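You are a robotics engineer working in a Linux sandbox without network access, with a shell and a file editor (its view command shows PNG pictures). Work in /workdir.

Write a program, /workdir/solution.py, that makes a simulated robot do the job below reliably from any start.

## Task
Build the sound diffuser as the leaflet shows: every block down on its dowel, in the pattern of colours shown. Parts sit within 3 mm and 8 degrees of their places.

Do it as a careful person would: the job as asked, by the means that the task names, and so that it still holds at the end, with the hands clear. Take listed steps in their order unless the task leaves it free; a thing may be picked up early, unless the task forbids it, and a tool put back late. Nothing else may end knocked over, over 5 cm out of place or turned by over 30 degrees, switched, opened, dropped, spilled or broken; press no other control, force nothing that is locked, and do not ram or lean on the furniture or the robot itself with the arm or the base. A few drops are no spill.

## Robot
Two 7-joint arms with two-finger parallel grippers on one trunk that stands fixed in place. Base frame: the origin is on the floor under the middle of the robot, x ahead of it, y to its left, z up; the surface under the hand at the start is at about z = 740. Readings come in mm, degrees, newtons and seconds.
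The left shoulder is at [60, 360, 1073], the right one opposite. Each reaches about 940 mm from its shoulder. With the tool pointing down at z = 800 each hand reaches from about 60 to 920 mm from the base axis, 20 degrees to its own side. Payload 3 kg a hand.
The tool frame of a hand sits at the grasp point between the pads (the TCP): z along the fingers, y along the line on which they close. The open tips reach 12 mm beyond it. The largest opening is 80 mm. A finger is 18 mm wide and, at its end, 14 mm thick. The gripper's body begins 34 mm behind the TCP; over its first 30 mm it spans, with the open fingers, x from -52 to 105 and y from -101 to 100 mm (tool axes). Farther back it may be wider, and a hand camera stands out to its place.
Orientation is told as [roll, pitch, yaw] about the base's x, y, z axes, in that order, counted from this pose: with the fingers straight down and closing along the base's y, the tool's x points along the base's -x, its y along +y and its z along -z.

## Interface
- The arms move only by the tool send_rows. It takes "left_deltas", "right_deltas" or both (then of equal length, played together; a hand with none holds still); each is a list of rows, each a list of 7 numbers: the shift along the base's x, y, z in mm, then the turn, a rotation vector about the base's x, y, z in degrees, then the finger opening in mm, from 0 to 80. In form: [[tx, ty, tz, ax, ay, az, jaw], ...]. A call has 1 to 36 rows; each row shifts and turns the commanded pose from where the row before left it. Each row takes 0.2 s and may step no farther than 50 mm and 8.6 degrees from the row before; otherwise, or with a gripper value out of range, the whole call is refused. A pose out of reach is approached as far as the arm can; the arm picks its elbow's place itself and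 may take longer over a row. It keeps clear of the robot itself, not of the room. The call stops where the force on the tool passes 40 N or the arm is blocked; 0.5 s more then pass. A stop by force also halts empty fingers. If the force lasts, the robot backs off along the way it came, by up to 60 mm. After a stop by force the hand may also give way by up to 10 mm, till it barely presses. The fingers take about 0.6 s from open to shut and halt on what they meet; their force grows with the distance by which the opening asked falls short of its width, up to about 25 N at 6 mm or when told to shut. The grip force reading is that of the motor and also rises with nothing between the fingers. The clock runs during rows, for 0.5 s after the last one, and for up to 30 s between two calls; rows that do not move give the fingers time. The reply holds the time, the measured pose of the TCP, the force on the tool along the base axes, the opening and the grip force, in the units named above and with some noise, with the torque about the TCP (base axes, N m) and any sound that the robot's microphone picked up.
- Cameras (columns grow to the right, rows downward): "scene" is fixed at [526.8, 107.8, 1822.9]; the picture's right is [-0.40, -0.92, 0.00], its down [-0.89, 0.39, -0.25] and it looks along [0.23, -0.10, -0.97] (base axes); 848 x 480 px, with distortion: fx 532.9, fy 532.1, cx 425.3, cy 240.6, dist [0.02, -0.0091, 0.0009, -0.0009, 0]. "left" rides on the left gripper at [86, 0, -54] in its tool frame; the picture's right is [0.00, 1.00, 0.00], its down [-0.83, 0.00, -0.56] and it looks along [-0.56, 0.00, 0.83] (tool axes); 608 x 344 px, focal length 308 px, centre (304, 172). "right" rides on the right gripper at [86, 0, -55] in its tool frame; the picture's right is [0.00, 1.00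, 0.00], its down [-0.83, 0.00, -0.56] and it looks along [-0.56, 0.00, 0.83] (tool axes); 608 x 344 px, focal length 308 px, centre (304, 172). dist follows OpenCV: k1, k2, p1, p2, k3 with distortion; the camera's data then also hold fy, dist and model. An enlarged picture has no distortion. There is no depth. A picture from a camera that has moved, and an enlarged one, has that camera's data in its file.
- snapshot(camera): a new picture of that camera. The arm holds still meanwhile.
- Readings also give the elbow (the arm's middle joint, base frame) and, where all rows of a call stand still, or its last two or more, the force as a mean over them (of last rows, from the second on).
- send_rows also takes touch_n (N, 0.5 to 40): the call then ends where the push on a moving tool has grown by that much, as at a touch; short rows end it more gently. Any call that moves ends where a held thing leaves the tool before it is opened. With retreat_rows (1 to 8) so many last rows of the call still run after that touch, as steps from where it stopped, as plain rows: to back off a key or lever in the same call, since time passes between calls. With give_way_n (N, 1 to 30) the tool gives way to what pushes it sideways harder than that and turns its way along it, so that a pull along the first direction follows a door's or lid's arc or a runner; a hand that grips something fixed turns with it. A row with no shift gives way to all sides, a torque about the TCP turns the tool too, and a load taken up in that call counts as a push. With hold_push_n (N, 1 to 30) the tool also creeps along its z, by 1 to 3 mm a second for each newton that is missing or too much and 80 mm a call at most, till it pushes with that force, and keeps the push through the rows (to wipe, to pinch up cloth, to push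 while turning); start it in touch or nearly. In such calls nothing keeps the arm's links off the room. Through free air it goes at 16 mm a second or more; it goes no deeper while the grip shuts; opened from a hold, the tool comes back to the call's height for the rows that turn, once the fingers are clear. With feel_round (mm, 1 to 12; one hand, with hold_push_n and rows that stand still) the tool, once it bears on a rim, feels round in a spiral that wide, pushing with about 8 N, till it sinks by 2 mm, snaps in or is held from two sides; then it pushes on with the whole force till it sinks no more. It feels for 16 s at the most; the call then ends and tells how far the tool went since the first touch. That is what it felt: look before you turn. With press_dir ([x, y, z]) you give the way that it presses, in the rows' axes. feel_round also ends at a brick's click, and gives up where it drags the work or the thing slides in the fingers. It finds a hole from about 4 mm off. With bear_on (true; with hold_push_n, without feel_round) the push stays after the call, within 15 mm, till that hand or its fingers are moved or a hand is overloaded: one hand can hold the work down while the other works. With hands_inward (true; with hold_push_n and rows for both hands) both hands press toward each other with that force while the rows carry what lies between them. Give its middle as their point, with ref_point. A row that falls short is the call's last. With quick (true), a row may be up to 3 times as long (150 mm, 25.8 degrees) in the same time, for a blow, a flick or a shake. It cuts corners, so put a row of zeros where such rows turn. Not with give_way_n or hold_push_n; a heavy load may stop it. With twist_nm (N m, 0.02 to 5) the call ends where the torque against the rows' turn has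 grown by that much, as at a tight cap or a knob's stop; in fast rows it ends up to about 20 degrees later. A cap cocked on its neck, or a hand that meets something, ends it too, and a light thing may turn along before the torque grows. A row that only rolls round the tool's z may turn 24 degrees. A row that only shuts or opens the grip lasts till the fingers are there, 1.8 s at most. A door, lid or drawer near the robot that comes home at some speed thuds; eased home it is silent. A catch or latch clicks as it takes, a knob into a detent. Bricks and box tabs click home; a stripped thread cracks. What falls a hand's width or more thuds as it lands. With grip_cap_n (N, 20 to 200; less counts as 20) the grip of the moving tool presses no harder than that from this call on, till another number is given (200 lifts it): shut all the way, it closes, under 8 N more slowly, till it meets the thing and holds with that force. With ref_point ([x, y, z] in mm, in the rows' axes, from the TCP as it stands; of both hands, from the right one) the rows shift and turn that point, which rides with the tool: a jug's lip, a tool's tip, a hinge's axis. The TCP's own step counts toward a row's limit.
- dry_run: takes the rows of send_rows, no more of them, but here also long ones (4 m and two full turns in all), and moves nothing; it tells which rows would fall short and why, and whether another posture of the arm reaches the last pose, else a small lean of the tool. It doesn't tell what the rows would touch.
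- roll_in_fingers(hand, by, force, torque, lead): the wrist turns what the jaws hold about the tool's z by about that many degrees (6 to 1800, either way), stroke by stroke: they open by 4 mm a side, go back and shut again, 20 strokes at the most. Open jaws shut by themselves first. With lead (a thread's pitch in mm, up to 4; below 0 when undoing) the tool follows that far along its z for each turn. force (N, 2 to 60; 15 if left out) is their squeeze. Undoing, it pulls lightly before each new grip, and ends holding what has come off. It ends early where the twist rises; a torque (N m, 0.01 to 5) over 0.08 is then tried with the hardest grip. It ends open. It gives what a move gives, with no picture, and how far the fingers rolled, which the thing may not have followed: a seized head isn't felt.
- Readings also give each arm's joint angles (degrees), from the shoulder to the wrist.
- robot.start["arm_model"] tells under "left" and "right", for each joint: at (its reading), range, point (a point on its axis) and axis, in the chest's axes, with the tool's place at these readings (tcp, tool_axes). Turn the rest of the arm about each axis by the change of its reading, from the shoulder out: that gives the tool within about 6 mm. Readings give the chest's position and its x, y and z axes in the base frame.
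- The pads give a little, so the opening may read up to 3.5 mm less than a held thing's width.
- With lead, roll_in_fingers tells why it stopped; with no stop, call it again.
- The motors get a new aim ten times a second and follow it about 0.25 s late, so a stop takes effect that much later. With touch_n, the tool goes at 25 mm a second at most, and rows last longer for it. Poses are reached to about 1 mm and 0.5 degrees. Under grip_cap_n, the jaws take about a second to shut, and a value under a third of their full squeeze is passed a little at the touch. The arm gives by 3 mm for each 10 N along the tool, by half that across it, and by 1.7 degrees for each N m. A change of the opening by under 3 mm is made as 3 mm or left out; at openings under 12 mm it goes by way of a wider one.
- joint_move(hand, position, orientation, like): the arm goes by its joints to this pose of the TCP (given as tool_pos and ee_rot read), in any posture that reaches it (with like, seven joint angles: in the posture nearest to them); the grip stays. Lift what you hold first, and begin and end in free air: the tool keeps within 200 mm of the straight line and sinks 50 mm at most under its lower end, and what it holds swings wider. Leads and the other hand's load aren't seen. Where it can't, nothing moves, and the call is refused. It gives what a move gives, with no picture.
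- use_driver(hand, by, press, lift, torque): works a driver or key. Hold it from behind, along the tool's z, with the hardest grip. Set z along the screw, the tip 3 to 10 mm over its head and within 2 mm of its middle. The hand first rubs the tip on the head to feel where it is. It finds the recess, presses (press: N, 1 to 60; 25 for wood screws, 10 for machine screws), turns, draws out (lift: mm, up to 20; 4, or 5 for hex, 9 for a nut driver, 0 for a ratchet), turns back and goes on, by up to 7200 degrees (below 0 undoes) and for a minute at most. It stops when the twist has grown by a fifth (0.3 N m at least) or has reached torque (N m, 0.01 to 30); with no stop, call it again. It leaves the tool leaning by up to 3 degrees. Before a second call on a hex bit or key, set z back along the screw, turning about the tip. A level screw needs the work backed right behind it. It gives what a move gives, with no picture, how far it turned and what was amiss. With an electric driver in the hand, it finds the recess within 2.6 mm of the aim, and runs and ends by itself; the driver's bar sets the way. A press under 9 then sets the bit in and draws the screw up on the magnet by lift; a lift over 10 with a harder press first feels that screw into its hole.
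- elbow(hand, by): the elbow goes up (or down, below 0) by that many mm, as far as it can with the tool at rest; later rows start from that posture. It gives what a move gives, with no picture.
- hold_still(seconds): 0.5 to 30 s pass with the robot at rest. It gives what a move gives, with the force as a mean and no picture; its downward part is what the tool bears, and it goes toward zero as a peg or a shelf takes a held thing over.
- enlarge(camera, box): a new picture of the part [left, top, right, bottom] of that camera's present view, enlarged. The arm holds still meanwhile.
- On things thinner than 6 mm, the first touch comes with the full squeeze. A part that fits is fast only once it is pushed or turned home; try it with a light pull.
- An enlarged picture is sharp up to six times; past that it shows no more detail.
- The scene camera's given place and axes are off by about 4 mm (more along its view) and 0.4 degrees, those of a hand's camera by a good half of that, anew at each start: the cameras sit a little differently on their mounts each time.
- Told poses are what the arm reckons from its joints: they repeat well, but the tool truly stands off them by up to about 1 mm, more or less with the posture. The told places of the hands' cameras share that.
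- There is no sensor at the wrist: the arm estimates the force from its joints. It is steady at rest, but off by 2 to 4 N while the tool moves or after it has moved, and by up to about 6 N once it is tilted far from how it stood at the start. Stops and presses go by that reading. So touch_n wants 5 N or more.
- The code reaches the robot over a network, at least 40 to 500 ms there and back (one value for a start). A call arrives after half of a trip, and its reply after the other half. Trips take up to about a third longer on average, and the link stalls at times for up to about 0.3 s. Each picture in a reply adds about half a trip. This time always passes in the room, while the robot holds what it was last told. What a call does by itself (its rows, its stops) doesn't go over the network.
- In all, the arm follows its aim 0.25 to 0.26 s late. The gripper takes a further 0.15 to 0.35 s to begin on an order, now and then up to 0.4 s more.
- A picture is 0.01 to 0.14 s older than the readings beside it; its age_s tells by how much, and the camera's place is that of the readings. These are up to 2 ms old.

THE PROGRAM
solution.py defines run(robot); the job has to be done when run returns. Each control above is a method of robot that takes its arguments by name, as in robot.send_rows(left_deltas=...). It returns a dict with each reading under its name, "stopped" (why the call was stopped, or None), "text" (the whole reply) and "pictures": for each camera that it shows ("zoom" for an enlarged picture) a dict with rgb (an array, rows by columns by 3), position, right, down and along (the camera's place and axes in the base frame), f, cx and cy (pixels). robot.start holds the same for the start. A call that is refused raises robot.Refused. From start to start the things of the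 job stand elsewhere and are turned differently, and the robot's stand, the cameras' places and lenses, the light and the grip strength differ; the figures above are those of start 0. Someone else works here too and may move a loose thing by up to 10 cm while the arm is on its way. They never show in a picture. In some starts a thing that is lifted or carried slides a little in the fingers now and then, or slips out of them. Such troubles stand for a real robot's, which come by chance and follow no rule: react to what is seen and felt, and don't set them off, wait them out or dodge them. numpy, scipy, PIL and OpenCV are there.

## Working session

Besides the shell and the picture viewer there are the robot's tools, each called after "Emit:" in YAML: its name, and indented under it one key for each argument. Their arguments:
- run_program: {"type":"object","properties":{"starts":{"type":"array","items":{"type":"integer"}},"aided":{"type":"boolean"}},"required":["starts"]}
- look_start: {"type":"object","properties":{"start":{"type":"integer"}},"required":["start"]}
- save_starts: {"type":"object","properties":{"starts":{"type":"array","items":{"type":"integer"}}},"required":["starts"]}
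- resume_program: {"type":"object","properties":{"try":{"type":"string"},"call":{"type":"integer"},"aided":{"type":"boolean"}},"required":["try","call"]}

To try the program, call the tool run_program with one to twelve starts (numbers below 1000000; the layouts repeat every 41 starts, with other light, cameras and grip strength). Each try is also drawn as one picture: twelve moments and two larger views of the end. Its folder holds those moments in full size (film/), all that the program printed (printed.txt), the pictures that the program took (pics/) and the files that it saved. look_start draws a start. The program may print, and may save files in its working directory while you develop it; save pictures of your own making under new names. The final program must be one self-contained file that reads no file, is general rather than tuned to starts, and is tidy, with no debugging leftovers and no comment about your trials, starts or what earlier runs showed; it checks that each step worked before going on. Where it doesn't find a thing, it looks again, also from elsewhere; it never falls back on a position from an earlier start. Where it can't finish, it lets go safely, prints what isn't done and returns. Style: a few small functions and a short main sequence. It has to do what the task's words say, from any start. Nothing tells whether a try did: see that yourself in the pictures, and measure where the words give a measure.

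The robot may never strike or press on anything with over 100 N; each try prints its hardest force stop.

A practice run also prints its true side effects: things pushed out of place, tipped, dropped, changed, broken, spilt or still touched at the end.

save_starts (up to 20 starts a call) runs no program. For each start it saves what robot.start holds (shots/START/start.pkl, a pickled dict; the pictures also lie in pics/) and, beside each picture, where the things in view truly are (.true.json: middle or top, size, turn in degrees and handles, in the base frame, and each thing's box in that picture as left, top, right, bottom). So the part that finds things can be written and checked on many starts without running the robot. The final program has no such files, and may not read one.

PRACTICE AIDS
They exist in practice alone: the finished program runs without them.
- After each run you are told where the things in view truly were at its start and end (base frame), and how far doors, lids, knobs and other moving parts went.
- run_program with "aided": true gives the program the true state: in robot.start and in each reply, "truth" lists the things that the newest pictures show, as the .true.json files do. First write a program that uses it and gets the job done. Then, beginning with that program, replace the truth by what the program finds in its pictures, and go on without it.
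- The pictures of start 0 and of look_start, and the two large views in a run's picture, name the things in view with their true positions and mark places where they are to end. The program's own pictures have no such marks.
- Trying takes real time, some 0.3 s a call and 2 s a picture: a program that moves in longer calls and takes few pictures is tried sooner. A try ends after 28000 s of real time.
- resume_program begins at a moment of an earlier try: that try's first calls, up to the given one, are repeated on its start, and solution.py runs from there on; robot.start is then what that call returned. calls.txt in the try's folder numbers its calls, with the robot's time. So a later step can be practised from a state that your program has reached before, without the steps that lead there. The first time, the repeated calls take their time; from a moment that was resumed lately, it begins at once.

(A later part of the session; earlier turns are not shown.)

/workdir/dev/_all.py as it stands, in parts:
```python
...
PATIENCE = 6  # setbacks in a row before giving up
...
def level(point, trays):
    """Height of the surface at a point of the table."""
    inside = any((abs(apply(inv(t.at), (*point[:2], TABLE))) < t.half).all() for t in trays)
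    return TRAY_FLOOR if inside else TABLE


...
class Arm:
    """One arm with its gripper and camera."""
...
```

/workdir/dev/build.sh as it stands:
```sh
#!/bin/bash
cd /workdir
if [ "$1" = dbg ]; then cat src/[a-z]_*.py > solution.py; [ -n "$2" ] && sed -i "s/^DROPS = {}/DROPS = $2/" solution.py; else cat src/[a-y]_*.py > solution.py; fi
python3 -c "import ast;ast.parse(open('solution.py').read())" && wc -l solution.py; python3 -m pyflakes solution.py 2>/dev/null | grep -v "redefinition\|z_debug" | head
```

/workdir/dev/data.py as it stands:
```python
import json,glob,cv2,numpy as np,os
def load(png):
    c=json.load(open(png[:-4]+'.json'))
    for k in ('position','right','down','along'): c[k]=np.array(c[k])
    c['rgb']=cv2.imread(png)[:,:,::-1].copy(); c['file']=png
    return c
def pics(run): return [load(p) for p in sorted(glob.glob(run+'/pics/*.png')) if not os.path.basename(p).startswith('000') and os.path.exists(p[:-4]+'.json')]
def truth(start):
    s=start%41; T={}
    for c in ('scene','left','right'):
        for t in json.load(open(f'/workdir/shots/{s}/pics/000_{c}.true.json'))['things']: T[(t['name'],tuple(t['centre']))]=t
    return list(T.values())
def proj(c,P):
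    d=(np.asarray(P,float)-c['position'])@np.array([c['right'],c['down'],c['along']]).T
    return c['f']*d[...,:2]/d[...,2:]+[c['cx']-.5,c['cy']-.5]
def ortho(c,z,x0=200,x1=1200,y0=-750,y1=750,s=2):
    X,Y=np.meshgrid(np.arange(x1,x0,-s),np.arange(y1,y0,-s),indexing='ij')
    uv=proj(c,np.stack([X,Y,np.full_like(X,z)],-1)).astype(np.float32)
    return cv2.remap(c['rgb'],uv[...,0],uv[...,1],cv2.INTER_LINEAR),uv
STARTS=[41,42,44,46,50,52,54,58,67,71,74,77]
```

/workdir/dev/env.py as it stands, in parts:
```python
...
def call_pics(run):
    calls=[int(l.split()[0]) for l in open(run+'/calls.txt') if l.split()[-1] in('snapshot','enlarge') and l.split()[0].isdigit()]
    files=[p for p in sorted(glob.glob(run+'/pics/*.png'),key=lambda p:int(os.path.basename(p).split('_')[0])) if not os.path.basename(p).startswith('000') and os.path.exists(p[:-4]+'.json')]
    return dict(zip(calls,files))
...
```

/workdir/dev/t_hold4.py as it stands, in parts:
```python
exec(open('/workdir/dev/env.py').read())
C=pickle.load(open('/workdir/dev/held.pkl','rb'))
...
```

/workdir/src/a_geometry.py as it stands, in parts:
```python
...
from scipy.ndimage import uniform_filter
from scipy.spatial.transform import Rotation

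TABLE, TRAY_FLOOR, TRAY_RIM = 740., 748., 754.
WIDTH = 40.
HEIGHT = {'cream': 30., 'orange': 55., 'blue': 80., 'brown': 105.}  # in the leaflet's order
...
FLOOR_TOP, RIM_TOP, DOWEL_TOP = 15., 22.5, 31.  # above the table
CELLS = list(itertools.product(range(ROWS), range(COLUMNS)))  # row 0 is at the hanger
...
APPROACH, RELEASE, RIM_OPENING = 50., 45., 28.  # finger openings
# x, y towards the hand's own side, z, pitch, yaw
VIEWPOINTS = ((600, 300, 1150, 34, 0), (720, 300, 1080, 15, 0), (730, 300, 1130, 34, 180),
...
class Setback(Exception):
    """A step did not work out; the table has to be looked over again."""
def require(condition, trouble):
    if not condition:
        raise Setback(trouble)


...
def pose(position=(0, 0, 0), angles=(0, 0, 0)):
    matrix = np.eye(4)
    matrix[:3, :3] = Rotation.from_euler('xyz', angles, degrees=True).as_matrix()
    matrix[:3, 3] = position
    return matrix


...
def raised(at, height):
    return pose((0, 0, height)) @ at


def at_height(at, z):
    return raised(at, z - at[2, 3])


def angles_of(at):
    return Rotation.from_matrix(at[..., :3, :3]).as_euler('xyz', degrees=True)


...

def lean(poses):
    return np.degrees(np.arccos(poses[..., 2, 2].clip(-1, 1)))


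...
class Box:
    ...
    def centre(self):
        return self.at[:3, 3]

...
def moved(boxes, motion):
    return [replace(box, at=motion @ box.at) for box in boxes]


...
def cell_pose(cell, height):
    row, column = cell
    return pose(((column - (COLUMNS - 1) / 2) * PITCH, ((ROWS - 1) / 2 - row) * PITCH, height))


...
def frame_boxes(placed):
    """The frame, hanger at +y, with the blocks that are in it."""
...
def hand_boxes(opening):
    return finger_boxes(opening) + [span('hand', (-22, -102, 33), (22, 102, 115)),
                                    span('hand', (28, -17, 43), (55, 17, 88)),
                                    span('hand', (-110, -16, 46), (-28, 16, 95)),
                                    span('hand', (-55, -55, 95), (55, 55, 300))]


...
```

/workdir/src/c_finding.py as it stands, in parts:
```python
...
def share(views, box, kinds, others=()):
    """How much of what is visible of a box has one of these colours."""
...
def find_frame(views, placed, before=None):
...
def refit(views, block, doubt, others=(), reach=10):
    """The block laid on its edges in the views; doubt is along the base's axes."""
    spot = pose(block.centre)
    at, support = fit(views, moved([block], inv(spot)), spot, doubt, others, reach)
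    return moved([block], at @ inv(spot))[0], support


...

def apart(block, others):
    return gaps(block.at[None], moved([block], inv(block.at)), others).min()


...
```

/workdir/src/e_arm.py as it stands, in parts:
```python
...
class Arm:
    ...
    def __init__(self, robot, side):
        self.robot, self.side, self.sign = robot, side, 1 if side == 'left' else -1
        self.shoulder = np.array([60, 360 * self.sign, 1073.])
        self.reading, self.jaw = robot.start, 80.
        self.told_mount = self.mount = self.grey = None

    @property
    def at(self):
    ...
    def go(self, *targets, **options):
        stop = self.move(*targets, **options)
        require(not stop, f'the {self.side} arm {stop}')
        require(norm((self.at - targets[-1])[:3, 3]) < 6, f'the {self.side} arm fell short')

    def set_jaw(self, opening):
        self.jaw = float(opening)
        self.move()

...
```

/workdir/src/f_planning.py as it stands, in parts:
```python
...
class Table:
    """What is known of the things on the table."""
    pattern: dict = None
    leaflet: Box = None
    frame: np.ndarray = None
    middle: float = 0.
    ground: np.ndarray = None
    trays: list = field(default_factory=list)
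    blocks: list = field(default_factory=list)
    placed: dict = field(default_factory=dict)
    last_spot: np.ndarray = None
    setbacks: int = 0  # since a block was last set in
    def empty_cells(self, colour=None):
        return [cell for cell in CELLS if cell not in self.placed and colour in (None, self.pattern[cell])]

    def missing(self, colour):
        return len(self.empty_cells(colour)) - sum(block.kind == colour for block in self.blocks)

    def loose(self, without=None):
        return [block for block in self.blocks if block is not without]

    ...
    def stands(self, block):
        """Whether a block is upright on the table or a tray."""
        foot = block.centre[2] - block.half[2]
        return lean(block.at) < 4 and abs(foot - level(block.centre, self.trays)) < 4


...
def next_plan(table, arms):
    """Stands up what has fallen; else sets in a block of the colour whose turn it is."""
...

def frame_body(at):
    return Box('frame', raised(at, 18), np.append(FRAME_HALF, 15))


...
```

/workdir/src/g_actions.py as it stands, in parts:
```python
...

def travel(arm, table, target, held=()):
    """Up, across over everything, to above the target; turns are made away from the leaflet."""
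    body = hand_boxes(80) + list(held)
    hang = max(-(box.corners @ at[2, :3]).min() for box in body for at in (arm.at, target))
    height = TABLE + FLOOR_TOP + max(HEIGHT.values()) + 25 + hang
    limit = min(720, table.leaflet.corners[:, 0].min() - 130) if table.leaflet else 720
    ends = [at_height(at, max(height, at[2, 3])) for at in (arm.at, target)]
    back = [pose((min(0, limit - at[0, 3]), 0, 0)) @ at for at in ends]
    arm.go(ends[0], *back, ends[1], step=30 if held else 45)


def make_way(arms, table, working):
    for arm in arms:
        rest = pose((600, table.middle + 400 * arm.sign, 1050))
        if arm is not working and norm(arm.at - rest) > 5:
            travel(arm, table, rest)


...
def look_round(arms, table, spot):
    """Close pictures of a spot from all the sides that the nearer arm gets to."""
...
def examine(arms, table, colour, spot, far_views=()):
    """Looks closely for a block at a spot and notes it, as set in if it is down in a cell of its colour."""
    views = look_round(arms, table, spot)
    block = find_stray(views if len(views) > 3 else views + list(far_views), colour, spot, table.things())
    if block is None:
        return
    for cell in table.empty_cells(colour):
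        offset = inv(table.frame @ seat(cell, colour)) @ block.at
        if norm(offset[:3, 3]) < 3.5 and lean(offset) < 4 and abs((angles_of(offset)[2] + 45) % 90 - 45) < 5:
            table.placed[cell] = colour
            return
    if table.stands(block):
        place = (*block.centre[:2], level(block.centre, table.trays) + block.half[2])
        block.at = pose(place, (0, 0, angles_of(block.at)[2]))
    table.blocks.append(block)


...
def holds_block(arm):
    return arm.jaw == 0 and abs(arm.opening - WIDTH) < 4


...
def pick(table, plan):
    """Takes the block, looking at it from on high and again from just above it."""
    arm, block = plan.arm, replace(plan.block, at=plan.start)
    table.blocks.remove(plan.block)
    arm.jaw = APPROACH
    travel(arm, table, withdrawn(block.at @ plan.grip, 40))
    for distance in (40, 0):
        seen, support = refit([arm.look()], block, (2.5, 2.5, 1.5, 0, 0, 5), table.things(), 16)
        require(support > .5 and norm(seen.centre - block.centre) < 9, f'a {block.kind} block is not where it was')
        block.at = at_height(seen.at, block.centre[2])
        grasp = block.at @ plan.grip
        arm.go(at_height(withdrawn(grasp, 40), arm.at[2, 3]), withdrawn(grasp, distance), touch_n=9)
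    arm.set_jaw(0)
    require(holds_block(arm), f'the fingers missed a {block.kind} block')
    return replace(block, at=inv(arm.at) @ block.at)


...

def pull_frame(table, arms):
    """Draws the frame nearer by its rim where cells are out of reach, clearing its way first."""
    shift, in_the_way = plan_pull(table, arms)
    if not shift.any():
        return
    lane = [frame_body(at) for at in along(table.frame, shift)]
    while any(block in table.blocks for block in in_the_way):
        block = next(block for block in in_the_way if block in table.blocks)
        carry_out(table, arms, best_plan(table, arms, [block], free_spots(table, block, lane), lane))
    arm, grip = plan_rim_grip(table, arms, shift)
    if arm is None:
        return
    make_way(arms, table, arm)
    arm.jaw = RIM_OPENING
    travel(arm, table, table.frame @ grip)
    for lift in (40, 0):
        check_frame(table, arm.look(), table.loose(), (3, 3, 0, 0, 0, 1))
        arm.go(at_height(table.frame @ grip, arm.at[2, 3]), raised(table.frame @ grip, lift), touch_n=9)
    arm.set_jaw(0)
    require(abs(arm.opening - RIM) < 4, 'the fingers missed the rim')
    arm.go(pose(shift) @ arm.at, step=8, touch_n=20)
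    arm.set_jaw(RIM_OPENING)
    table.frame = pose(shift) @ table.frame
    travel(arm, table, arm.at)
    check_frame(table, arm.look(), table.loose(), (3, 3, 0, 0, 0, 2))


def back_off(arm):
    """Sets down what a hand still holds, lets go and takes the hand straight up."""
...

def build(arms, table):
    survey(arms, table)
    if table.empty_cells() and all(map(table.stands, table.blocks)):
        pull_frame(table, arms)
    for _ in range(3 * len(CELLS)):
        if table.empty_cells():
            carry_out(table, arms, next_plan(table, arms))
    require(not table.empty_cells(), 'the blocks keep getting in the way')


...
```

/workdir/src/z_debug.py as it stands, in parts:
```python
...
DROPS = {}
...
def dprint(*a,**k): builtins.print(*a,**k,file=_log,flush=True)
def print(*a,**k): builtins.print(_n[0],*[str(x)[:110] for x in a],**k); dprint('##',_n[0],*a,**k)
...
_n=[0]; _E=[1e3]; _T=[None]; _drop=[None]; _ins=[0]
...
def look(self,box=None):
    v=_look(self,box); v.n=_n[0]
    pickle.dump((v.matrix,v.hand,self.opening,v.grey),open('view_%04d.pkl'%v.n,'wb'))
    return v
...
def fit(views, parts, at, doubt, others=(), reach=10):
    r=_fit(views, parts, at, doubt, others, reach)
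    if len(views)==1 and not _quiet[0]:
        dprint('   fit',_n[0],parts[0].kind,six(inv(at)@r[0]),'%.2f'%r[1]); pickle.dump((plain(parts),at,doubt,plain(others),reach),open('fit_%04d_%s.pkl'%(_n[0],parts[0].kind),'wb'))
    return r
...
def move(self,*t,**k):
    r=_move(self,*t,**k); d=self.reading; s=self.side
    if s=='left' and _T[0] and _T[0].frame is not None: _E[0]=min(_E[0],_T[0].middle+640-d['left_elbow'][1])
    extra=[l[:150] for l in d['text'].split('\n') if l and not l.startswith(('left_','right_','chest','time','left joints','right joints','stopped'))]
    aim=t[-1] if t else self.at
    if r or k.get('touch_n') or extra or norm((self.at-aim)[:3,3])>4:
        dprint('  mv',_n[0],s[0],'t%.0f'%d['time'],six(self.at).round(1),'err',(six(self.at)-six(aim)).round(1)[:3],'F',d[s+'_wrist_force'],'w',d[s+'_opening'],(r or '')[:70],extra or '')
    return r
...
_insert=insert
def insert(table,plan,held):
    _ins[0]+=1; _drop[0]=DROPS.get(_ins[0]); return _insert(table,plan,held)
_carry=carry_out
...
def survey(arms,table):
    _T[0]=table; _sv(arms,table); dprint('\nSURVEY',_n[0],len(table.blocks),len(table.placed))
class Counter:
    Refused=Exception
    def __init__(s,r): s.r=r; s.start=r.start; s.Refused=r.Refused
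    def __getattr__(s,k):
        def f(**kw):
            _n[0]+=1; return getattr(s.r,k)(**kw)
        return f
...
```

View /workdir/view/a.png

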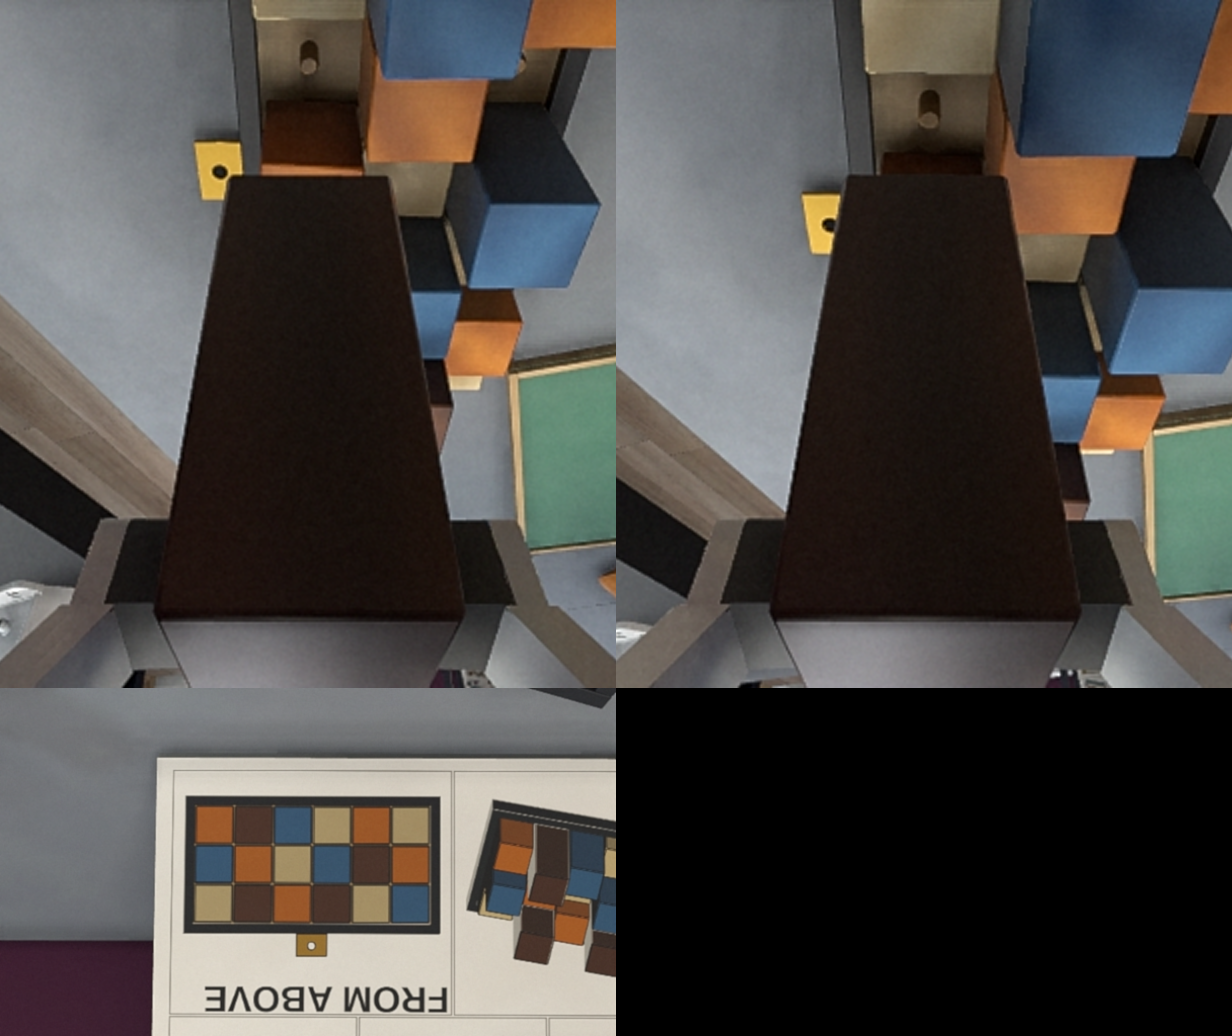

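```bash
cd /workdir && python3 - <<'E'
exec(open('/workdir/dev/env.py').read())
run='runs/014_start3'
cp=call_pics(run)
ks=sorted(cp); z=[k for k in ks if 'zoom' in cp[k]][0]
n=ks[ks.index(z)-1]
im=cv2.imread(cp[n])[::-1,::-1]
cv2.imwrite('view/a.png',cv2.resize(im,None,fx=2,fy=2,interpolation=cv2.INTER_CUBIC))
E
grep -h "mv.*feel\|first touch\|^PLAN\|err \[.* [0-9][0-9]\.[0-9]\]" runs/014_start2/log.txt | cut -c1-170 | head -40; ls runs; for r in runs/01[0-3]*; do echo $r; grep -c "first touch" $r/log.txt; done
```

```text
PLAN 37 left cream [465. 335. 755.] -> (2, 0) [561. 114. 770.] lean 0>0 grip [0. 9.] 0>0 score 10.6 wall 369
PLAN 52 left cream [ 459. -119.  755.] -> (0, 1) [651.  90. 770.] lean 0>0 grip [0. 9.] 0>0 score 10.3 wall 288
PLAN 67 left cream [505. 206. 755.] -> (2, 2) [579.  33. 770.] lean 0>0 grip [0. 9.] 0>0 score 10.0 wall 288
PLAN 82 right cream [ 596. -290.  763.] -> (0, 5) [684. -70. 770.] lean 0>0 grip [ 0. 12.] 0>0 score 9.1 wall 288
PLAN 98 left cream [611. 251. 763.] -> (1, 3) [625.   2. 770.] lean 0>0 grip [ 0. 12.] 0>0 score 8.7 wall 282
PLAN 114 right orange [ 444. -310.  768.] -> (2, 5) [603. -87. 783.] lean 0>0 grip [ 0.  18.5] 0>0 score 14.1 wall 282
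PLAN 130 right orange [ 684. -224.  776.] -> (1, 4) [635. -38. 782.] lean 0>0 grip [ 0.  18.5] 0>0 score 13.6 wall 282
PLAN 145 left orange [736. 401. 776.] -> (0, 3) [666.  11. 782.] lean 0>0 grip [11.  18.5] 0>0 score 10.5 wall 282
PLAN 161 right orange [ 696. -292.  776.] -> (2, 1) [569.  74. 783.] lean 0>0 grip [ 0.  18.5] 0>0 score 9.7 wall 266
PLAN 177 left orange [709. 336. 776.] -> (1, 0) [599. 123. 783.] lean 0>0 grip [ 0.  18.5] 0>0 score 8.1 wall 266
PLAN 193 left blue [724. 250. 788.] -> (0, 0) [640. 131. 795.] lean 0>0 grip [ 0. 31.] 0>0 score 13.9 wall 266
PLAN 208 right blue [ 713. -409.  788.] -> (2, 3) [586.  -8. 795.] lean 0>0 grip [ 0. 31.] 0>0 score 13.9 wall 266
PLAN 224 left blue [808. 419. 788.] -> (1, 2) [616.  43. 795.] lean 0>0 grip [ 0. 31.] 0>0 score 13.6 wall 266
PLAN 241 right blue [ 827. -253.  788.] -> (1, 5) [643. -78. 795.] lean 0>0 grip [ 0. 31.] 0>0 score 12.4 wall 261
PLAN 257 left brown [807. 252. 800.] -> (1, 1) [608.  83. 808.] lean 0>0 grip [ 0.  43.5] 0>0 score 13.8 wall 261
  mv 271 l t628 [608.5  84.  906.6  -0.3   0.4 -77.4] err [ 0.7  0.3 55.4] F [0.3, -0.7, 2.1] w 39.6 stopped in row 18 (left hand): the force on the tool changed by as mu
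  mv 272 l t646 [611.7  82.7 905.   -0.1   0.9 -74.6] err [0. 0. 0.] F [1.3, 0.0, 7.3] w 39.8  ['the left tool went since the first touch: [3.9, -1.2, -1.4]']
  mv 273 l t648 [611.5  81.8 904.6  -0.1   0.8 -74.6] err [-0.2 -0.9 53.4] F [0.9, -0.6, 0.8] w 39.8 stopped in row 4 (left hand): the force on the tool changed by as muc
  mv 277 l t656 [608.8  83.9 905.9  -0.1  -3.9 -77.4] err [ 0.9  0.  56.1] F [-0.2, -0.9, 1.2] w 39.8 stopped in row 18 (left hand): the force on the tool changed by as m
  mv 278 l t674 [608.4  83.2 904.7   0.   -4.2 -78.1] err [0. 0. 0.] F [0.5, -3.4, 6.7] w 39.8  ['the left tool went since the first touch: [-0.4, -0.3, -1.1]']
  mv 283 l t684 [608.2  83.7 905.2  -0.2  -7.7 -77.4] err [ 0.5 -0.3 56.2] F [0.2, -1.4, -0.1] w 39.8 stopped in row 17 (left hand): the force on the tool changed by as m
  mv 284 l t706 [606.2  82.  850.2  -0.4  -7.7 -76.6] err [0. 0. 0.] F [-1.9, -2.6, 8.6] w 39.8  ['the left tool went since the first touch: [-2.4, -1.1, -0.8]']
  mv 285 l t707 [606.1  82.4 850.2  -0.4  -8.  -76.6] err [-0.1  0.4  1.2] F [-2.1, -4.1, 10.3] w 39.8  
PLAN 287 right brown [ 821. -337.  800.] -> (2, 4) [594. -46. 807.] lean 0>0 grip [ 0.  43.5] 0>0 score 13.6 wall 261
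PLAN 304 right brown [ 840. -411.  800.] -> (0, 4) [673. -29. 807.] lean 0>0 grip [-6.  43.5] 0>0 score 11.5 wall 261
PLAN 320 left brown [838. 350. 800.] -> (0, 2) [654.  51. 807.] lean 0>0 grip [-6.  43.5] 0>0 score 11.5 wall 261
  mv 334 l t821 [649.3  48.3 931.1   0.1   0.2  13.4] err [ 0.4 -0.5 81.3] F [1.0, -1.4, 1.0] w 39.8 stopped in row 17 (left hand): the force on the tool changed by as mu
  mv 335 l t838 [648.8  47.8 930.6   0.1   0.3  13.1] err [0. 0. 0.] F [0.0, 0.4, 8.2] w 39.8  ['the left tool went since the first touch: [0.0, -0.3, -0.6]']
  mv 336 l t840 [648.9  48.6 930.3   0.    0.4  12.6] err [ 0.1  0.8 80.5] F [0.1, 0.2, 2.2] w 39.8 stopped in row 4 (left hand): the force on the tool changed by as much
  mv 340 l t849 [650.   48.4 930.   -0.3  -2.3  13. ] err [ 1.  -0.4 80.7] F [0.4, -0.6, -0.4] w 39.8 stopped in row 17 (left hand): the force on the tool changed by as m
002_start1
004_start0
005_start0
006_start0
007_start0
008_start41
008_start42
008_start44
008_start46
008_start50
008_start52
008_start54
008_start58
008_start67
008_start71
008_start74
008_start77
009_start101
009_start106
009_start108
009_start110
009_start112
009_start115
009_start118
009_start82
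009_start85
009_start89
009_start91
009_start94
010_start0
011_start0
011_start1
011_start2
011_start3
012_start1
013_start0
014_start2
014_start3
runs/010_start0
0
runs/011_start0
0
runs/011_start1
0
runs/011_start2
0
runs/011_start3
0
runs/012_start1
runs/013_start0grep: runs/012_start1/log.txt: No such file or directory
grep: runs/013_start0/log.txt: No such file or directory
```

View /workdir/view/a.png

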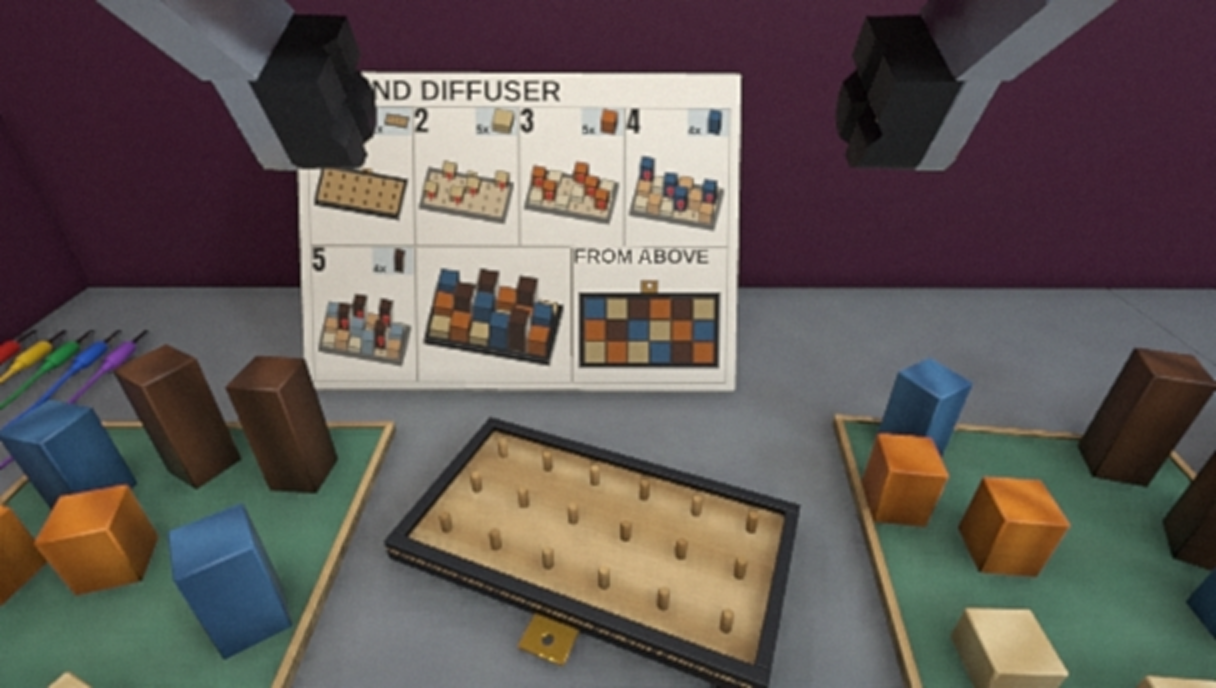

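```bash
cd /workdir && cp -r src src_bak_1405 && python3 - <<'E'
import re
def sub(f,a,b,n=1):
    s=open(f).read(); assert s.count(a)>=1,(f,a); open(f,'w').write(s.replace(a,b) if n==0 else s.replace(a,b,n))
# planning: way down
sub('src/f_planning.py','''def frame_body(at):''','''def way_down(placed, cell):
    """Points over a seat, in the frame's axes, that pass each neighbour's top edge at a distance.

    The gaps are hardly wider than a block, so it may brush the taller neighbours it has passed.
    """
    shifts = np.array(list(itertools.product(np.arange(-3, 3.1, .5), repeat=2)))
    clear = {}
    for other, colour in placed.items():
        if norm(np.subtract(other, cell)) < 2:
            offset = (cell_pose(other, 0) - cell_pose(cell, 0))[:2, 3]
            clear[HEIGHT[colour]] = np.minimum(abs(offset - shifts).max(1) - WIDTH, clear.get(HEIGHT[colour], 4))
    way, passed = [], 0
    for height in sorted(clear, reverse=True):
        shift = shifts[np.argmax(clear[height] + 3 * passed - norm(shifts, axis=1) / 5)]
        way += [(*shift, height + 5), (*shift, height - 4)]
        passed = np.minimum(passed, clear[height] + .4)
    return np.array(way + [(0, 0, DOWEL_TOP - FLOOR_TOP + 5), (0, 0, -3)])


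def frame_body(at):''')
sub('src/a_geometry.py','''def lean(poses):''','''def upright(at, z):
    return pose((*at[:2, 3], z), (0, 0, angles_of(at)[2]))


def lean(poses):''')
sub('src/a_geometry.py','''# x, y towards''','''NUDGES = 1.3 * np.array([(0, 0, 0), (1, 1, 0), (-1, -1, 0), (1, -1, 0), (-1, 1, 0)])
# x, y towards''')
sub('src/e_arm.py','''        self.told_mount = self.mount = self.grey = None
''','''        self.told_mount = self.mount = self.grey = None
        self.held = None  # the gripped block, in the hand's frame
''')
f='src/g_actions.py'
s=open(f).read()
s=s.replace('''def travel(arm, table, target, held=()):
    """Up, across over everything, to above the target; turns are made away from the leaflet."""
    body = hand_boxes(80) + list(held)
''','''def travel(arm, table, target):
    """Up, across over everything, to above the target; turns are made away from the leaflet."""
    held = [arm.held] if holds_block(arm) else []
    body = hand_boxes(80) + held
''')
s=s.replace('''        place = (*block.centre[:2], level(block.centre, table.trays) + block.half[2])
        block.at = pose(place, (0, 0, angles_of(block.at)[2]))
''','''        block.at = upright(block.at, level(block.centre, table.trays) + block.half[2])
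''')
a=s.index('    arm.set_jaw(0)\n    require(holds_block(arm), f\'the fingers missed a'); b=s.index('def pull_frame')
s=s[:a]+'''    arm.held = replace(block, at=inv(arm.at) @ block.at)
    arm.set_jaw(0)
    require(holds_block(arm), f'the fingers missed a {block.kind} block')


def check_hold(arm, view):
    """Notes how the block sits in the fingers now."""
    require(holds_block(arm), f'a {arm.held.kind} block slipped out')
    for doubt, reach in (((2, .6, 2, .3, 1.2, .4), 24), ((4, .6, 5, .3, 5, .4), 50)):
        at, support = fit([view], [arm.held], view.hand, doubt, reach=reach)
        if support > .55:
            arm.held = moved([arm.held], inv(view.hand) @ at)[0]
            return


def check_frame(table, view, others, doubt):
    at, support = fit([view], frame_boxes(table.placed), table.frame, doubt, others, 16)
    require(support > .5 and norm((at - table.frame)[:3, 3]) < 12, 'the frame is not where it was')
    table.frame = upright(at, TABLE)
    return at


def lower(arm, *targets):
    arm.move(*targets, step=2.5, touch_n=9)
    require(holds_block(arm), f'a {arm.held.kind} block slipped out')


def settle(arm, home, way):
    """Lowers the held block along the way, a little aside where it catches; tells if it is down."""
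    for nudge in [*NUDGES, *NUDGES[:3] * 1.5]:
        short = arm.at[2, 3] - home[2, 3]
        lower(arm, *(pose(point + nudge) @ home for point in way if point[2] < short + 3))
        if arm.at[2, 3] - home[2, 3] < 3.5:
            return True
        arm.move(raised(arm.at, 6), step=6)
    return False


def release(arm):
    arm.set_jaw(RELEASE)
    require(arm.opening > WIDTH + 2, 'the fingers did not open')
    require(not arm.move(raised(arm.at, 35), step=18), 'the fingers did not come free')


def insert(table, plan):
    """Lines the block up over its dowel, by pictures that show both, and lowers it home."""
    arm, place = plan.arm, inv(table.frame) @ plan.target
    travel(arm, table, plan.target @ inv(arm.held.at))
    for _ in range(4):
        view = arm.look()
        check_hold(arm, view)
        frame = check_frame(table, view, table.loose() + moved([arm.held], view.hand), (2, 2, 1.5, .15, .15, 1))
        home = at_height(frame, (frame[2, 3] + TABLE) / 2) @ place @ inv(arm.held.at)
        way = way_down(table.placed, plan.cell) @ table.frame[:3, :3].T
        entry = raised(pose(way[0]) @ home, 2)
        close = norm((entry - arm.at)[:3, 3]) < 5
        arm.go(at_height(entry, max(arm.at[2, 3], entry[2, 3])), entry, step=25)
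        if close and settle(arm, home, way):
            table.placed[plan.cell], table.setbacks = arm.held.kind, 0
            return release(arm)
        arm.go(at_height(arm.at, entry[2, 3]), step=10)
    raise Setback(f'a {arm.held.kind} block would not go down on its dowel')


def put_down(table, arm, target):
    """Sets the held block down on a free place."""
    travel(arm, table, target @ inv(arm.held.at))
    check_hold(arm, arm.look())
    home = target @ inv(arm.held.at)
    arm.go(at_height(home, arm.at[2, 3]), raised(home, 15), touch_n=9)
    lower(arm, raised(home, -3))
    release(arm)


def carry_out(table, arms, plan):
    make_way(arms, table, plan.arm)
    table.last_spot = plan.block.centre
    pick(table, plan)
    try:
        if plan.cell is not None:
            return insert(table, plan)
        put_down(table, plan.arm, plan.target)
    except Setback:
        table.last_spot = plan.arm.at[:3, 3]
        if holds_block(plan.arm):
            table.last_spot = plan.block.centre
            put_down(table, plan.arm, plan.start)
        raise
    table.last_spot = plan.target[:3, 3]
    if table.stands(plan.block):
        table.blocks.append(replace(plan.block, at=plan.target))
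    else:
        examine(arms, table, plan.block.kind, table.last_spot)
        require(not table.missing(plan.block.kind), f'a {plan.block.kind} block is not where it was put')


'''+s[b:]
open(f,'w').write(s)
sub('src/z_debug.py','''def insert(table,plan,held):
    _ins[0]+=1; _drop[0]=DROPS.get(_ins[0]); return _insert(table,plan,held)''','''def insert(table,plan):
    _ins[0]+=1; _drop[0]=DROPS.get(_ins[0]); return _insert(table,plan)
_settle=settle
def settle(arm,home,way):
    n=_n[0]; r=_settle(arm,home,way); dprint('SETTLE',n,_n[0]-n,r,'%.1f'%(arm.at-home)[2,3]); return r''')
E
python3 - <<'E'
exec(open('/workdir/dev/env.py').read())
f,p,b=pickle.load(open('runs/014_start3/end.pkl','rb'))
placed={}
for c in HEIGHT:
    for cell in CELLS:
        if p[cell]==c:
            print(c,cell,[tuple(w) for w in way_down(placed,cell).round(1).tolist()][:-2:2]); placed[cell]=c
E
```

```text
cream (0, 1) []
cream (0, 5) []
cream (1, 3) []
cream (2, 0) []
cream (2, 2) [(-3.0, 0.0, 35.0)]
orange (0, 3) [(0.0, 3.0, 35.0)]
orange (1, 0) [(-3.0, 3.0, 35.0)]
orange (1, 4) [(0.0, -3.0, 60.0), (3.0, -3.0, 35.0)]
orange (2, 1) [(0.0, -3.0, 60.0), (0.0, 0.0, 35.0)]
orange (2, 5) [(0.0, -3.0, 60.0)]
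blue (0, 0) [(0.0, 3.0, 60.0), (-3.0, 0.0, 35.0)]
blue (1, 2) [(-3.0, 3.0, 60.0), (0.0, 0.0, 35.0)]
blue (1, 5) [(3.0, 3.0, 60.0), (0.0, -1.5, 35.0)]
blue (2, 3) [(0.0, -3.0, 85.0), (-3.0, 0.0, 60.0), (3.0, -3.0, 35.0)]
brown (0, 2) [(0.0, 3.0, 85.0), (-3.0, 0.0, 60.0), (1.5, 1.5, 35.0)]
brown (0, 4) [(-3.0, 0.0, 85.0), (3.0, 3.0, 60.0), (-1.5, 1.5, 35.0)]
brown (1, 1) [(-3.0, 0.0, 110.0), (-3.0, -3.0, 85.0), (1.5, 1.5, 60.0), (0.0, 0.0, 35.0)]
brown (2, 4) [(3.0, -3.0, 85.0), (-1.5, -1.5, 60.0), (0.0, -3.0, 35.0)]
```

```bash
cd /workdir && python3 - <<'E'
f='src/f_planning.py'
s=open(f).read()
a=s.index('    shifts = np.array(list(itertools.product(np.arange(-3, 3.1'); b=s.index('def frame_body')
s=s[:a]+'''    shifts = np.array(list(itertools.product(np.arange(-2.5, 2.6, .5), repeat=2)))
    around = [(HEIGHT[colour], abs((cell_pose(other, 0) - cell_pose(cell, 0))[:2, 3] - shifts) - WIDTH)
              for other, colour in placed.items() if norm(np.subtract(other, cell)) < 2]
    way = []
    for top in sorted({height for height, _ in around}, reverse=True):
        risk = sum(expit(-2 * gap).prod(1) for height, gap in around if height == top)
        brushing = sum((-.4 - gap.max(1)).clip(0) for height, gap in around if height > top)
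        shift = shifts[np.argmin(np.log(risk + .002) + 6 * brushing + norm(shifts, axis=1) / 5)]
        way += [(*shift, top + 5), (*shift, top - 3)]
    return np.array(way + [(0, 0, DOWEL_TOP - FLOOR_TOP + 6), (0, 0, -3)])


'''+s[b:]
open(f,'w').write(s)
f='src/a_geometry.py'
s=open(f).read()
s=s.replace('from scipy.spatial.transform import Rotation\n','from scipy.spatial.transform import Rotation\nfrom scipy.special import expit\n')
open(f,'w').write(s)
E
python3 - <<'E'
exec(open('/workdir/dev/env.py').read())
f,p,b=pickle.load(open('runs/014_start3/end.pkl','rb'))
placed={}
for c in HEIGHT:
    for cell in CELLS:
        if p[cell]==c:
            print(c,cell,[tuple(w) for w in way_down(placed,cell).round(1).tolist()][:-2:2]); placed[cell]=c
E
```

```text
cream (0, 1) []
cream (0, 5) []
cream (1, 3) []
cream (2, 0) []
cream (2, 2) [(-1.0, -1.0, 35.0)]
orange (0, 3) [(0.0, 2.5, 35.0)]
orange (1, 0) [(-2.5, 2.5, 35.0)]
orange (1, 4) [(1.0, -1.0, 60.0), (2.5, -2.5, 35.0)]
orange (2, 1) [(1.0, -1.0, 60.0), (0.0, 0.0, 35.0)]
orange (2, 5) [(1.0, -1.0, 60.0)]
blue (0, 0) [(0.0, 2.5, 60.0), (-2.5, 0.0, 35.0)]
blue (1, 2) [(-2.5, 2.5, 60.0), (-0.5, 0.5, 35.0)]
blue (1, 5) [(2.5, 2.5, 60.0), (0.0, -1.5, 35.0)]
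blue (2, 3) [(1.0, -1.0, 85.0), (-1.0, -1.0, 60.0), (2.5, -2.5, 35.0)]
brown (0, 2) [(0.0, 2.5, 85.0), (-2.5, 0.0, 60.0), (1.5, 2.5, 35.0)]
brown (0, 4) [(-1.0, 1.0, 85.0), (2.5, 2.5, 60.0), (-1.5, 2.5, 35.0)]
brown (1, 1) [(-1.0, -1.0, 110.0), (-2.5, -2.5, 85.0), (1.5, 2.5, 60.0), (0.0, -0.5, 35.0)]
brown (2, 4) [(2.5, -2.5, 85.0), (-1.5, -2.5, 60.0), (1.0, -1.0, 35.0)]
```

```bash
cd /workdir && python3 - <<'E'
f='src/g_actions.py'
s=open(f).read()
a=s.index('def build(arms, table):')
s=s[:a]+'''def set_next_block(table, arms):
    for _ in range(8):
        plan = next_plan(table, arms)
        carry_out(table, arms, plan)
        if plan.cell is not None:
            return
    raise Setback('the blocks keep getting in the way')


def inspect(arms, table):
    """Looks round the full frame; a block not seen down in its place counts as lost."""
    views = look_round(arms, table, raised(table.frame, 120)[:3, 3])
    table.frame = find_frame(views, table.placed, table.frame)
    parts = moved(frame_boxes(table.placed), table.frame)
    for cell, block in zip(CELLS, parts[-len(CELLS):]):
        if not looks_seated(views, block, [box for box in parts if box is not block]):
            table.last_spot = block.centre
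            del table.placed[cell]
    require(not table.empty_cells(), 'not every block is down in its place')


def build(arms, table):
    survey(arms, table)
    if table.empty_cells() and all(map(table.stands, table.blocks)):
        pull_frame(table, arms)
    while table.empty_cells():
        set_next_block(table, arms)
    inspect(arms, table)
    make_way(arms, table, None)


def run(robot):
    arms, table = [Arm(robot, 'left'), Arm(robot, 'right')], Table()
    for _ in range(4 * PATIENCE):
        try:
            return build(arms, table)
        except Exception as trouble:  # whatever it is, the hands let go before anything else
            print(f'Setback: {trouble}.')
        for arm in arms:
            back_off(arm)
        table.setbacks += 1
        if table.setbacks == PATIENCE:
            break
    print('Not done. Cells (row, column) without their block:', table.empty_cells())
'''
open(f,'w').write(s)
f='src/f_planning.py'
s=open(f).read()
s=s.replace("    pattern: dict = None\n","    pattern: dict = field(default_factory=dict)\n").replace("self.pattern[cell])]","self.pattern.get(cell))]")
open(f,'w').write(s)
f='src/c_finding.py'
s=open(f).read()
s=s.replace('''def apart(block, others):''','''def looks_seated(views, block, others):
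    """False where the block's colour is not in its place, or its edges show it standing proud."""
    seen, support = refit(views, block, (.5, .5, 6, 0, 0, 1), others, 16)
    proud = support > .6 and seen.centre[2] - block.centre[2] > 5
    return not proud and share(views, block, [block.kind], others) > .15


def apart(block, others):''')
open(f,'w').write(s)
f='src/z_debug.py'
s=open(f).read()
s=s.replace('''class Counter:''','''_ls=looks_seated
def looks_seated(views,block,others):
    seen,support=refit(views,block,(.5,.5,6,0,0,1),others,16); r=_ls(views,block,others)
    dprint('SEATED',block.kind,block.centre.round(),(seen.centre-block.centre).round(1),'%.2f %.2f'%(support,share(views,block,[block.kind],others)),r); return r
_build=build
def build(arms,table):
    try: return _build(arms,table)
    except Setback: raise
    except Exception:
        import traceback; dprint(traceback.format_exc()); raise
class Counter:''')
open(f,'w').write(s)
E
dev/build.sh dbg
```

```text
1356 solution.py
```

Emit:
run_program:
  starts: [3,4,5,6]

```text
start 3: the program ran to its end; ended at 761 s after 349 calls; force stops 0; side effects: none; picture: runs/015_start3/film.png
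truly, at the start (base frame, mm): diffuser frame middle [786.0, 65.0, 755.0], turned 68.0 degrees; cream block middle [650.0, 456.0, 763.0], turned -132.0 degrees; orange block middle [646.0, -344.0, 775.0], turned -101.0 degrees; cream block middle [553.0, 268.0, 755.0], turned -55.0 degrees; blue block middle [834.0, 454.0, 788.0], turned 166.0 degrees; brown block middle [868.0, 387.0, 800.0], turned -120.0 degrees; orange block middle [825.0, -167.0, 775.0], turned -97.0 degrees; orange block middle [772.0, 396.0, 775.0], turned -73.0 degrees; brown block middle [867.0, -366.0, 800.0], turned 73.0 degrees; blue block middle [885.0, -203.0, 788.0], turned -150.0 degrees; cream block middle [699.0, -181.0, 763.0], turned 178.0 degrees; orange block middle [760.0, 469.0, 775.0], turned -98.0 degrees; blue block middle [721.0, -348.0, 788.0], turned 176.0 degrees; blue block middle [731.0, 283.0, 788.0], turned 124.0 degrees; cream block middle [656.0, 344.0, 763.0], turned 155.0 degrees; brown block middle [783.0, -374.0, 800.0], turned -29.0 degrees
truly, at the end (base frame, mm): diffuser frame middle [573.0, 67.0, 755.0], turned 67.0 degrees; cream block middle [586.0, 173.0, 770.0], turned -113.0 degrees; orange block middle [599.0, -11.0, 782.0], turned -22.0 degrees; cream block middle [523.0, 21.0, 770.0], turned -23.0 degrees; blue block middle [507.0, -17.0, 795.0], turned 158.0 degrees; brown block middle [646.0, 104.0, 807.0], turned 157.0 degrees; orange block middle [555.0, 97.0, 782.0], turned -23.0 degrees; orange block middle [608.0, 119.0, 782.0], turned 157.0 degrees; brown block middle [538.0, 59.0, 807.0], turned -113.0 degrees; blue block middle [624.0, 157.0, 795.0], turned 158.0 degrees; cream block middle [583.0, -49.0, 770.0], turned -112.0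 degrees; orange block middle [662.0, 142.0, 782.0], turned -113.0 degrees; blue block middle [577.0, 43.0, 795.0], turned -112.0 degrees; blue block middle [630.0, 65.0, 795.0], turned 67.0 degrees; cream block middle [592.0, 81.0, 770.0], turned 67.0 degrees; brown block middle [561.0, 5.0, 807.0], turned -22.0 degrees
349 wall 287 cpu 101

start 4: the program ran to its end; ended at 1128 s after 504 calls; force stops 0; side effects: none; picture: runs/015_start4/film.png
truly, at the start (base frame, mm): diffuser frame middle [663.0, 40.0, 755.0], turned -86.0 degrees; cream block middle [558.0, 473.0, 763.0], turned 99.0 degrees; orange block middle [392.0, -289.0, 767.0], turned -4.0 degrees; blue block middle [761.0, 447.0, 788.0], turned -82.0 degrees; brown block middle [795.0, 351.0, 800.0], turned -177.0 degrees; orange block middle [649.0, -161.0, 775.0], turned 156.0 degrees; orange block middle [687.0, 336.0, 775.0], turned -14.0 degrees; brown block middle [758.0, -265.0, 800.0], turned -88.0 degrees; blue block middle [770.0, -207.0, 788.0], turned 174.0 degrees; cream block middle [451.0, -73.0, 755.0], turned -111.0 degrees; orange block middle [625.0, 448.0, 775.0], turned 144.0 degrees; blue block middle [694.0, -370.0, 788.0], turned -37.0 degrees; blue block middle [703.0, 268.0, 788.0], turned -94.0 degrees; cream block middle [565.0, 363.0, 763.0], turned -98.0 degrees; brown block middle [626.0, -367.0, 800.0], turned -75.0 degrees; orange block middle [660.0, -293.0, 775.0], turned -13.0 degrees
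truly, at the end (base frame, mm): diffuser frame middle [664.0, 40.0, 755.0], turned -87.0 degrees; cream block middle [610.0, 58.0, 770.0], turned 3.0 degrees; orange block middle [616.0, -66.0, 782.0], turned -87.0 degrees; cream block middle [690.0, 103.0, 770.0], turned -177.0 degrees; blue block middle [650.0, 60.0, 795.0], turned -87.0 degrees; brown block middle [692.0, 62.0, 807.0], turned -87.0 degrees; orange block middle [655.0, -22.0, 782.0], turned -87.0 degrees; orange block middle [694.0, 21.0, 782.0], turned 93.0 degrees; brown block middle [696.0, -21.0, 807.0], turned -87.0 degrees; blue block middle [611.0, 17.0, 795.0], turned -87.0 degrees; cream block middle [606.0, 140.0, 770.0], turned -87.0 degrees; orange block middle [608.0, 99.0, 782.0], turned 93.0 degrees; blue block middle [657.0, -64.0, 795.0], turned 2.0 degrees; blue block middle [688.0, 144.0, 795.0], turned -87.0 degrees; cream block middle [652.0, 19.0, 770.0], turned -177.0 degrees; brown block middle [613.0, -24.0, 807.0], turned 2.0 degrees
35 Setback: a cream block is not where it was.
167 Setback: the right arm stopped in row 10 (right hand): the held thing left the tool; the commanded pose is now
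340 Setback: the right arm stopped in row 9 (right hand): the held thing left the tool; the commanded pose is now 
412 Setback: the right arm stopped in row 6 (right hand): the held thing left the tool; the commanded pose is now 
504 wall 312 cpu 171

start 5: the program ran to its end; ended at 710 s after 305 calls; force stops 0; side effects: none; picture: runs/015_start5/film.png
truly, at the start (base frame, mm): diffuser frame middle [673.0, -53.0, 755.0], turned -158.0 degrees; cream block middle [392.0, 193.0, 755.0], turned 49.0 degrees; orange block middle [595.0, -427.0, 775.0], turned -169.0 degrees; cream block middle [482.0, 133.0, 755.0], turned -66.0 degrees; blue block middle [758.0, 389.0, 788.0], turned -81.0 degrees; brown block middle [772.0, 122.0, 792.0], turned -18.0 degrees; orange block middle [672.0, -285.0, 775.0], turned -94.0 degrees; orange block middle [632.0, 326.0, 775.0], turned -140.0 degrees; brown block middle [769.0, -370.0, 800.0], turned -89.0 degrees; blue block middle [770.0, -286.0, 788.0], turned -91.0 degrees; cream block middle [463.0, -233.0, 755.0], turned 162.0 degrees; orange block middle [660.0, 389.0, 775.0], turned -98.0 degrees; blue block middle [655.0, -455.0, 788.0], turned -96.0 degrees; blue block middle [658.0, 242.0, 788.0], turned 125.0 degrees; cream block middle [414.0, 298.0, 755.0], turned 171.0 degrees; brown block middle [748.0, -435.0, 800.0], turned -136.0 degrees
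truly, at the end (base frame, mm): diffuser frame middle [629.0, -28.0, 755.0], turned -157.0 degrees; cream block middle [392.0, 193.0, 755.0], turned 49.0 degrees; orange block middle [595.0, -427.0, 775.0], turned -169.0 degrees; cream block middle [482.0, 133.0, 755.0], turned -66.0 degrees; blue block middle [758.0, 389.0, 788.0], turned -81.0 degrees; brown block middle [772.0, 122.0, 792.0], turned -18.0 degrees; orange block middle [672.0, -285.0, 775.0], turned -94.0 degrees; orange block middle [632.0, 326.0, 775.0], turned -140.0 degrees; brown block middle [769.0, -370.0, 800.0], turned -89.0 degrees; blue block middle [770.0, -286.0, 788.0], turned -91.0 degrees; cream block middle [463.0, -233.0, 755.0], turned 162.0 degrees; orange block middle [660.0, 389.0, 775.0], turned -98.0 degrees; blue block middle [655.0, -455.0, 788.0], turned -96.0 degrees; blue block middle [658.0, 242.0, 788.0], turned 125.0 degrees; cream block middle [414.0, 298.0, 755.0], turned 171.0 degrees; brown block middle [748.0, -435.0, 800.0], turned -136.0 degrees
40 Setback: a cream block is not where it was.
91 Setback: the right arm fell short.
130 Setback: the right arm fell short.
169 Setback: the right arm fell short.
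208 Setback: the right arm fell short.
303 Setback: the right arm fell short.
305 Not done. Cells (row, column) without their block: [(0, 0), (0, 1), (0, 2), (0, 3), (0, 4), (0, 5), (1, 0), (1, 1), (1, 2), (1, 3), (1, 4), (1, 5), (2, 0), (2, 1
305 wall 212 cpu 158

start 6: the program ran to its end; ended at 748 s after 330 calls; force stops 0; side effects: none; picture: runs/015_start6/film.png
truly, at the start (base frame, mm): diffuser frame middle [683.0, 71.0, 755.0], turned -61.0 degrees; cream block middle [549.0, 505.0, 763.0], turned -52.0 degrees; orange block middle [553.0, -348.0, 775.0], turned -96.0 degrees; cream block middle [557.0, 315.0, 763.0], turned -101.0 degrees; blue block middle [758.0, 477.0, 788.0], turned -83.0 degrees; brown block middle [734.0, 407.0, 800.0], turned 75.0 degrees; orange block middle [658.0, -184.0, 775.0], turned -96.0 degrees; orange block middle [629.0, 342.0, 775.0], turned -124.0 degrees; brown block middle [734.0, -298.0, 800.0], turned 16.0 degrees; blue block middle [723.0, -206.0, 788.0], turned -74.0 degrees; cream block middle [446.0, -85.0, 755.0], turned -64.0 degrees; orange block middle [660.0, 480.0, 775.0], turned -100.0 degrees; blue block middle [669.0, -329.0, 788.0], turned -2.0 degrees; blue block middle [782.0, 299.0, 788.0], turned -23.0 degrees; cream block middle [463.0, 348.0, 755.0], turned 83.0 degrees; brown block middle [735.0, -383.0, 800.0], turned 1.0 degrees
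truly, at the end (base frame, mm): diffuser frame middle [653.0, 58.0, 755.0], turned -62.0 degrees; cream block middle [652.0, 34.0, 770.0], turned -61.0 degrees; orange block middle [655.0, -58.0, 782.0], turned -62.0 degrees; cream block middle [596.0, 51.0, 770.0], turned -152.0 degrees; blue block middle [629.0, 163.0, 795.0], turned -151.0 degrees; brown block middle [613.0, 107.0, 807.0], turned 28.0 degrees; orange block middle [672.0, -2.0, 782.0], turned 29.0 degrees; orange block middle [593.0, 143.0, 782.0], turned 119.0 degrees; brown block middle [636.0, -22.0, 807.0], turned 118.0 degrees; blue block middle [691.0, -38.0, 795.0], turned -152.0 degrees; cream block middle [649.0, 127.0, 770.0], turned -62.0 degrees; orange block middle [577.0, 87.0, 782.0], turned -152.0 degrees; blue block middle [616.0, 15.0, 795.0], turned 119.0 degrees; blue block middle [632.0, 71.0, 795.0], turned -61.0 degrees; cream block middle [557.0, 123.0, 770.0], turned 29.0 degrees; brown block middle [708.0, 18.0, 807.0], turned 118.0 degrees
330 wall 260 cpu 73
```

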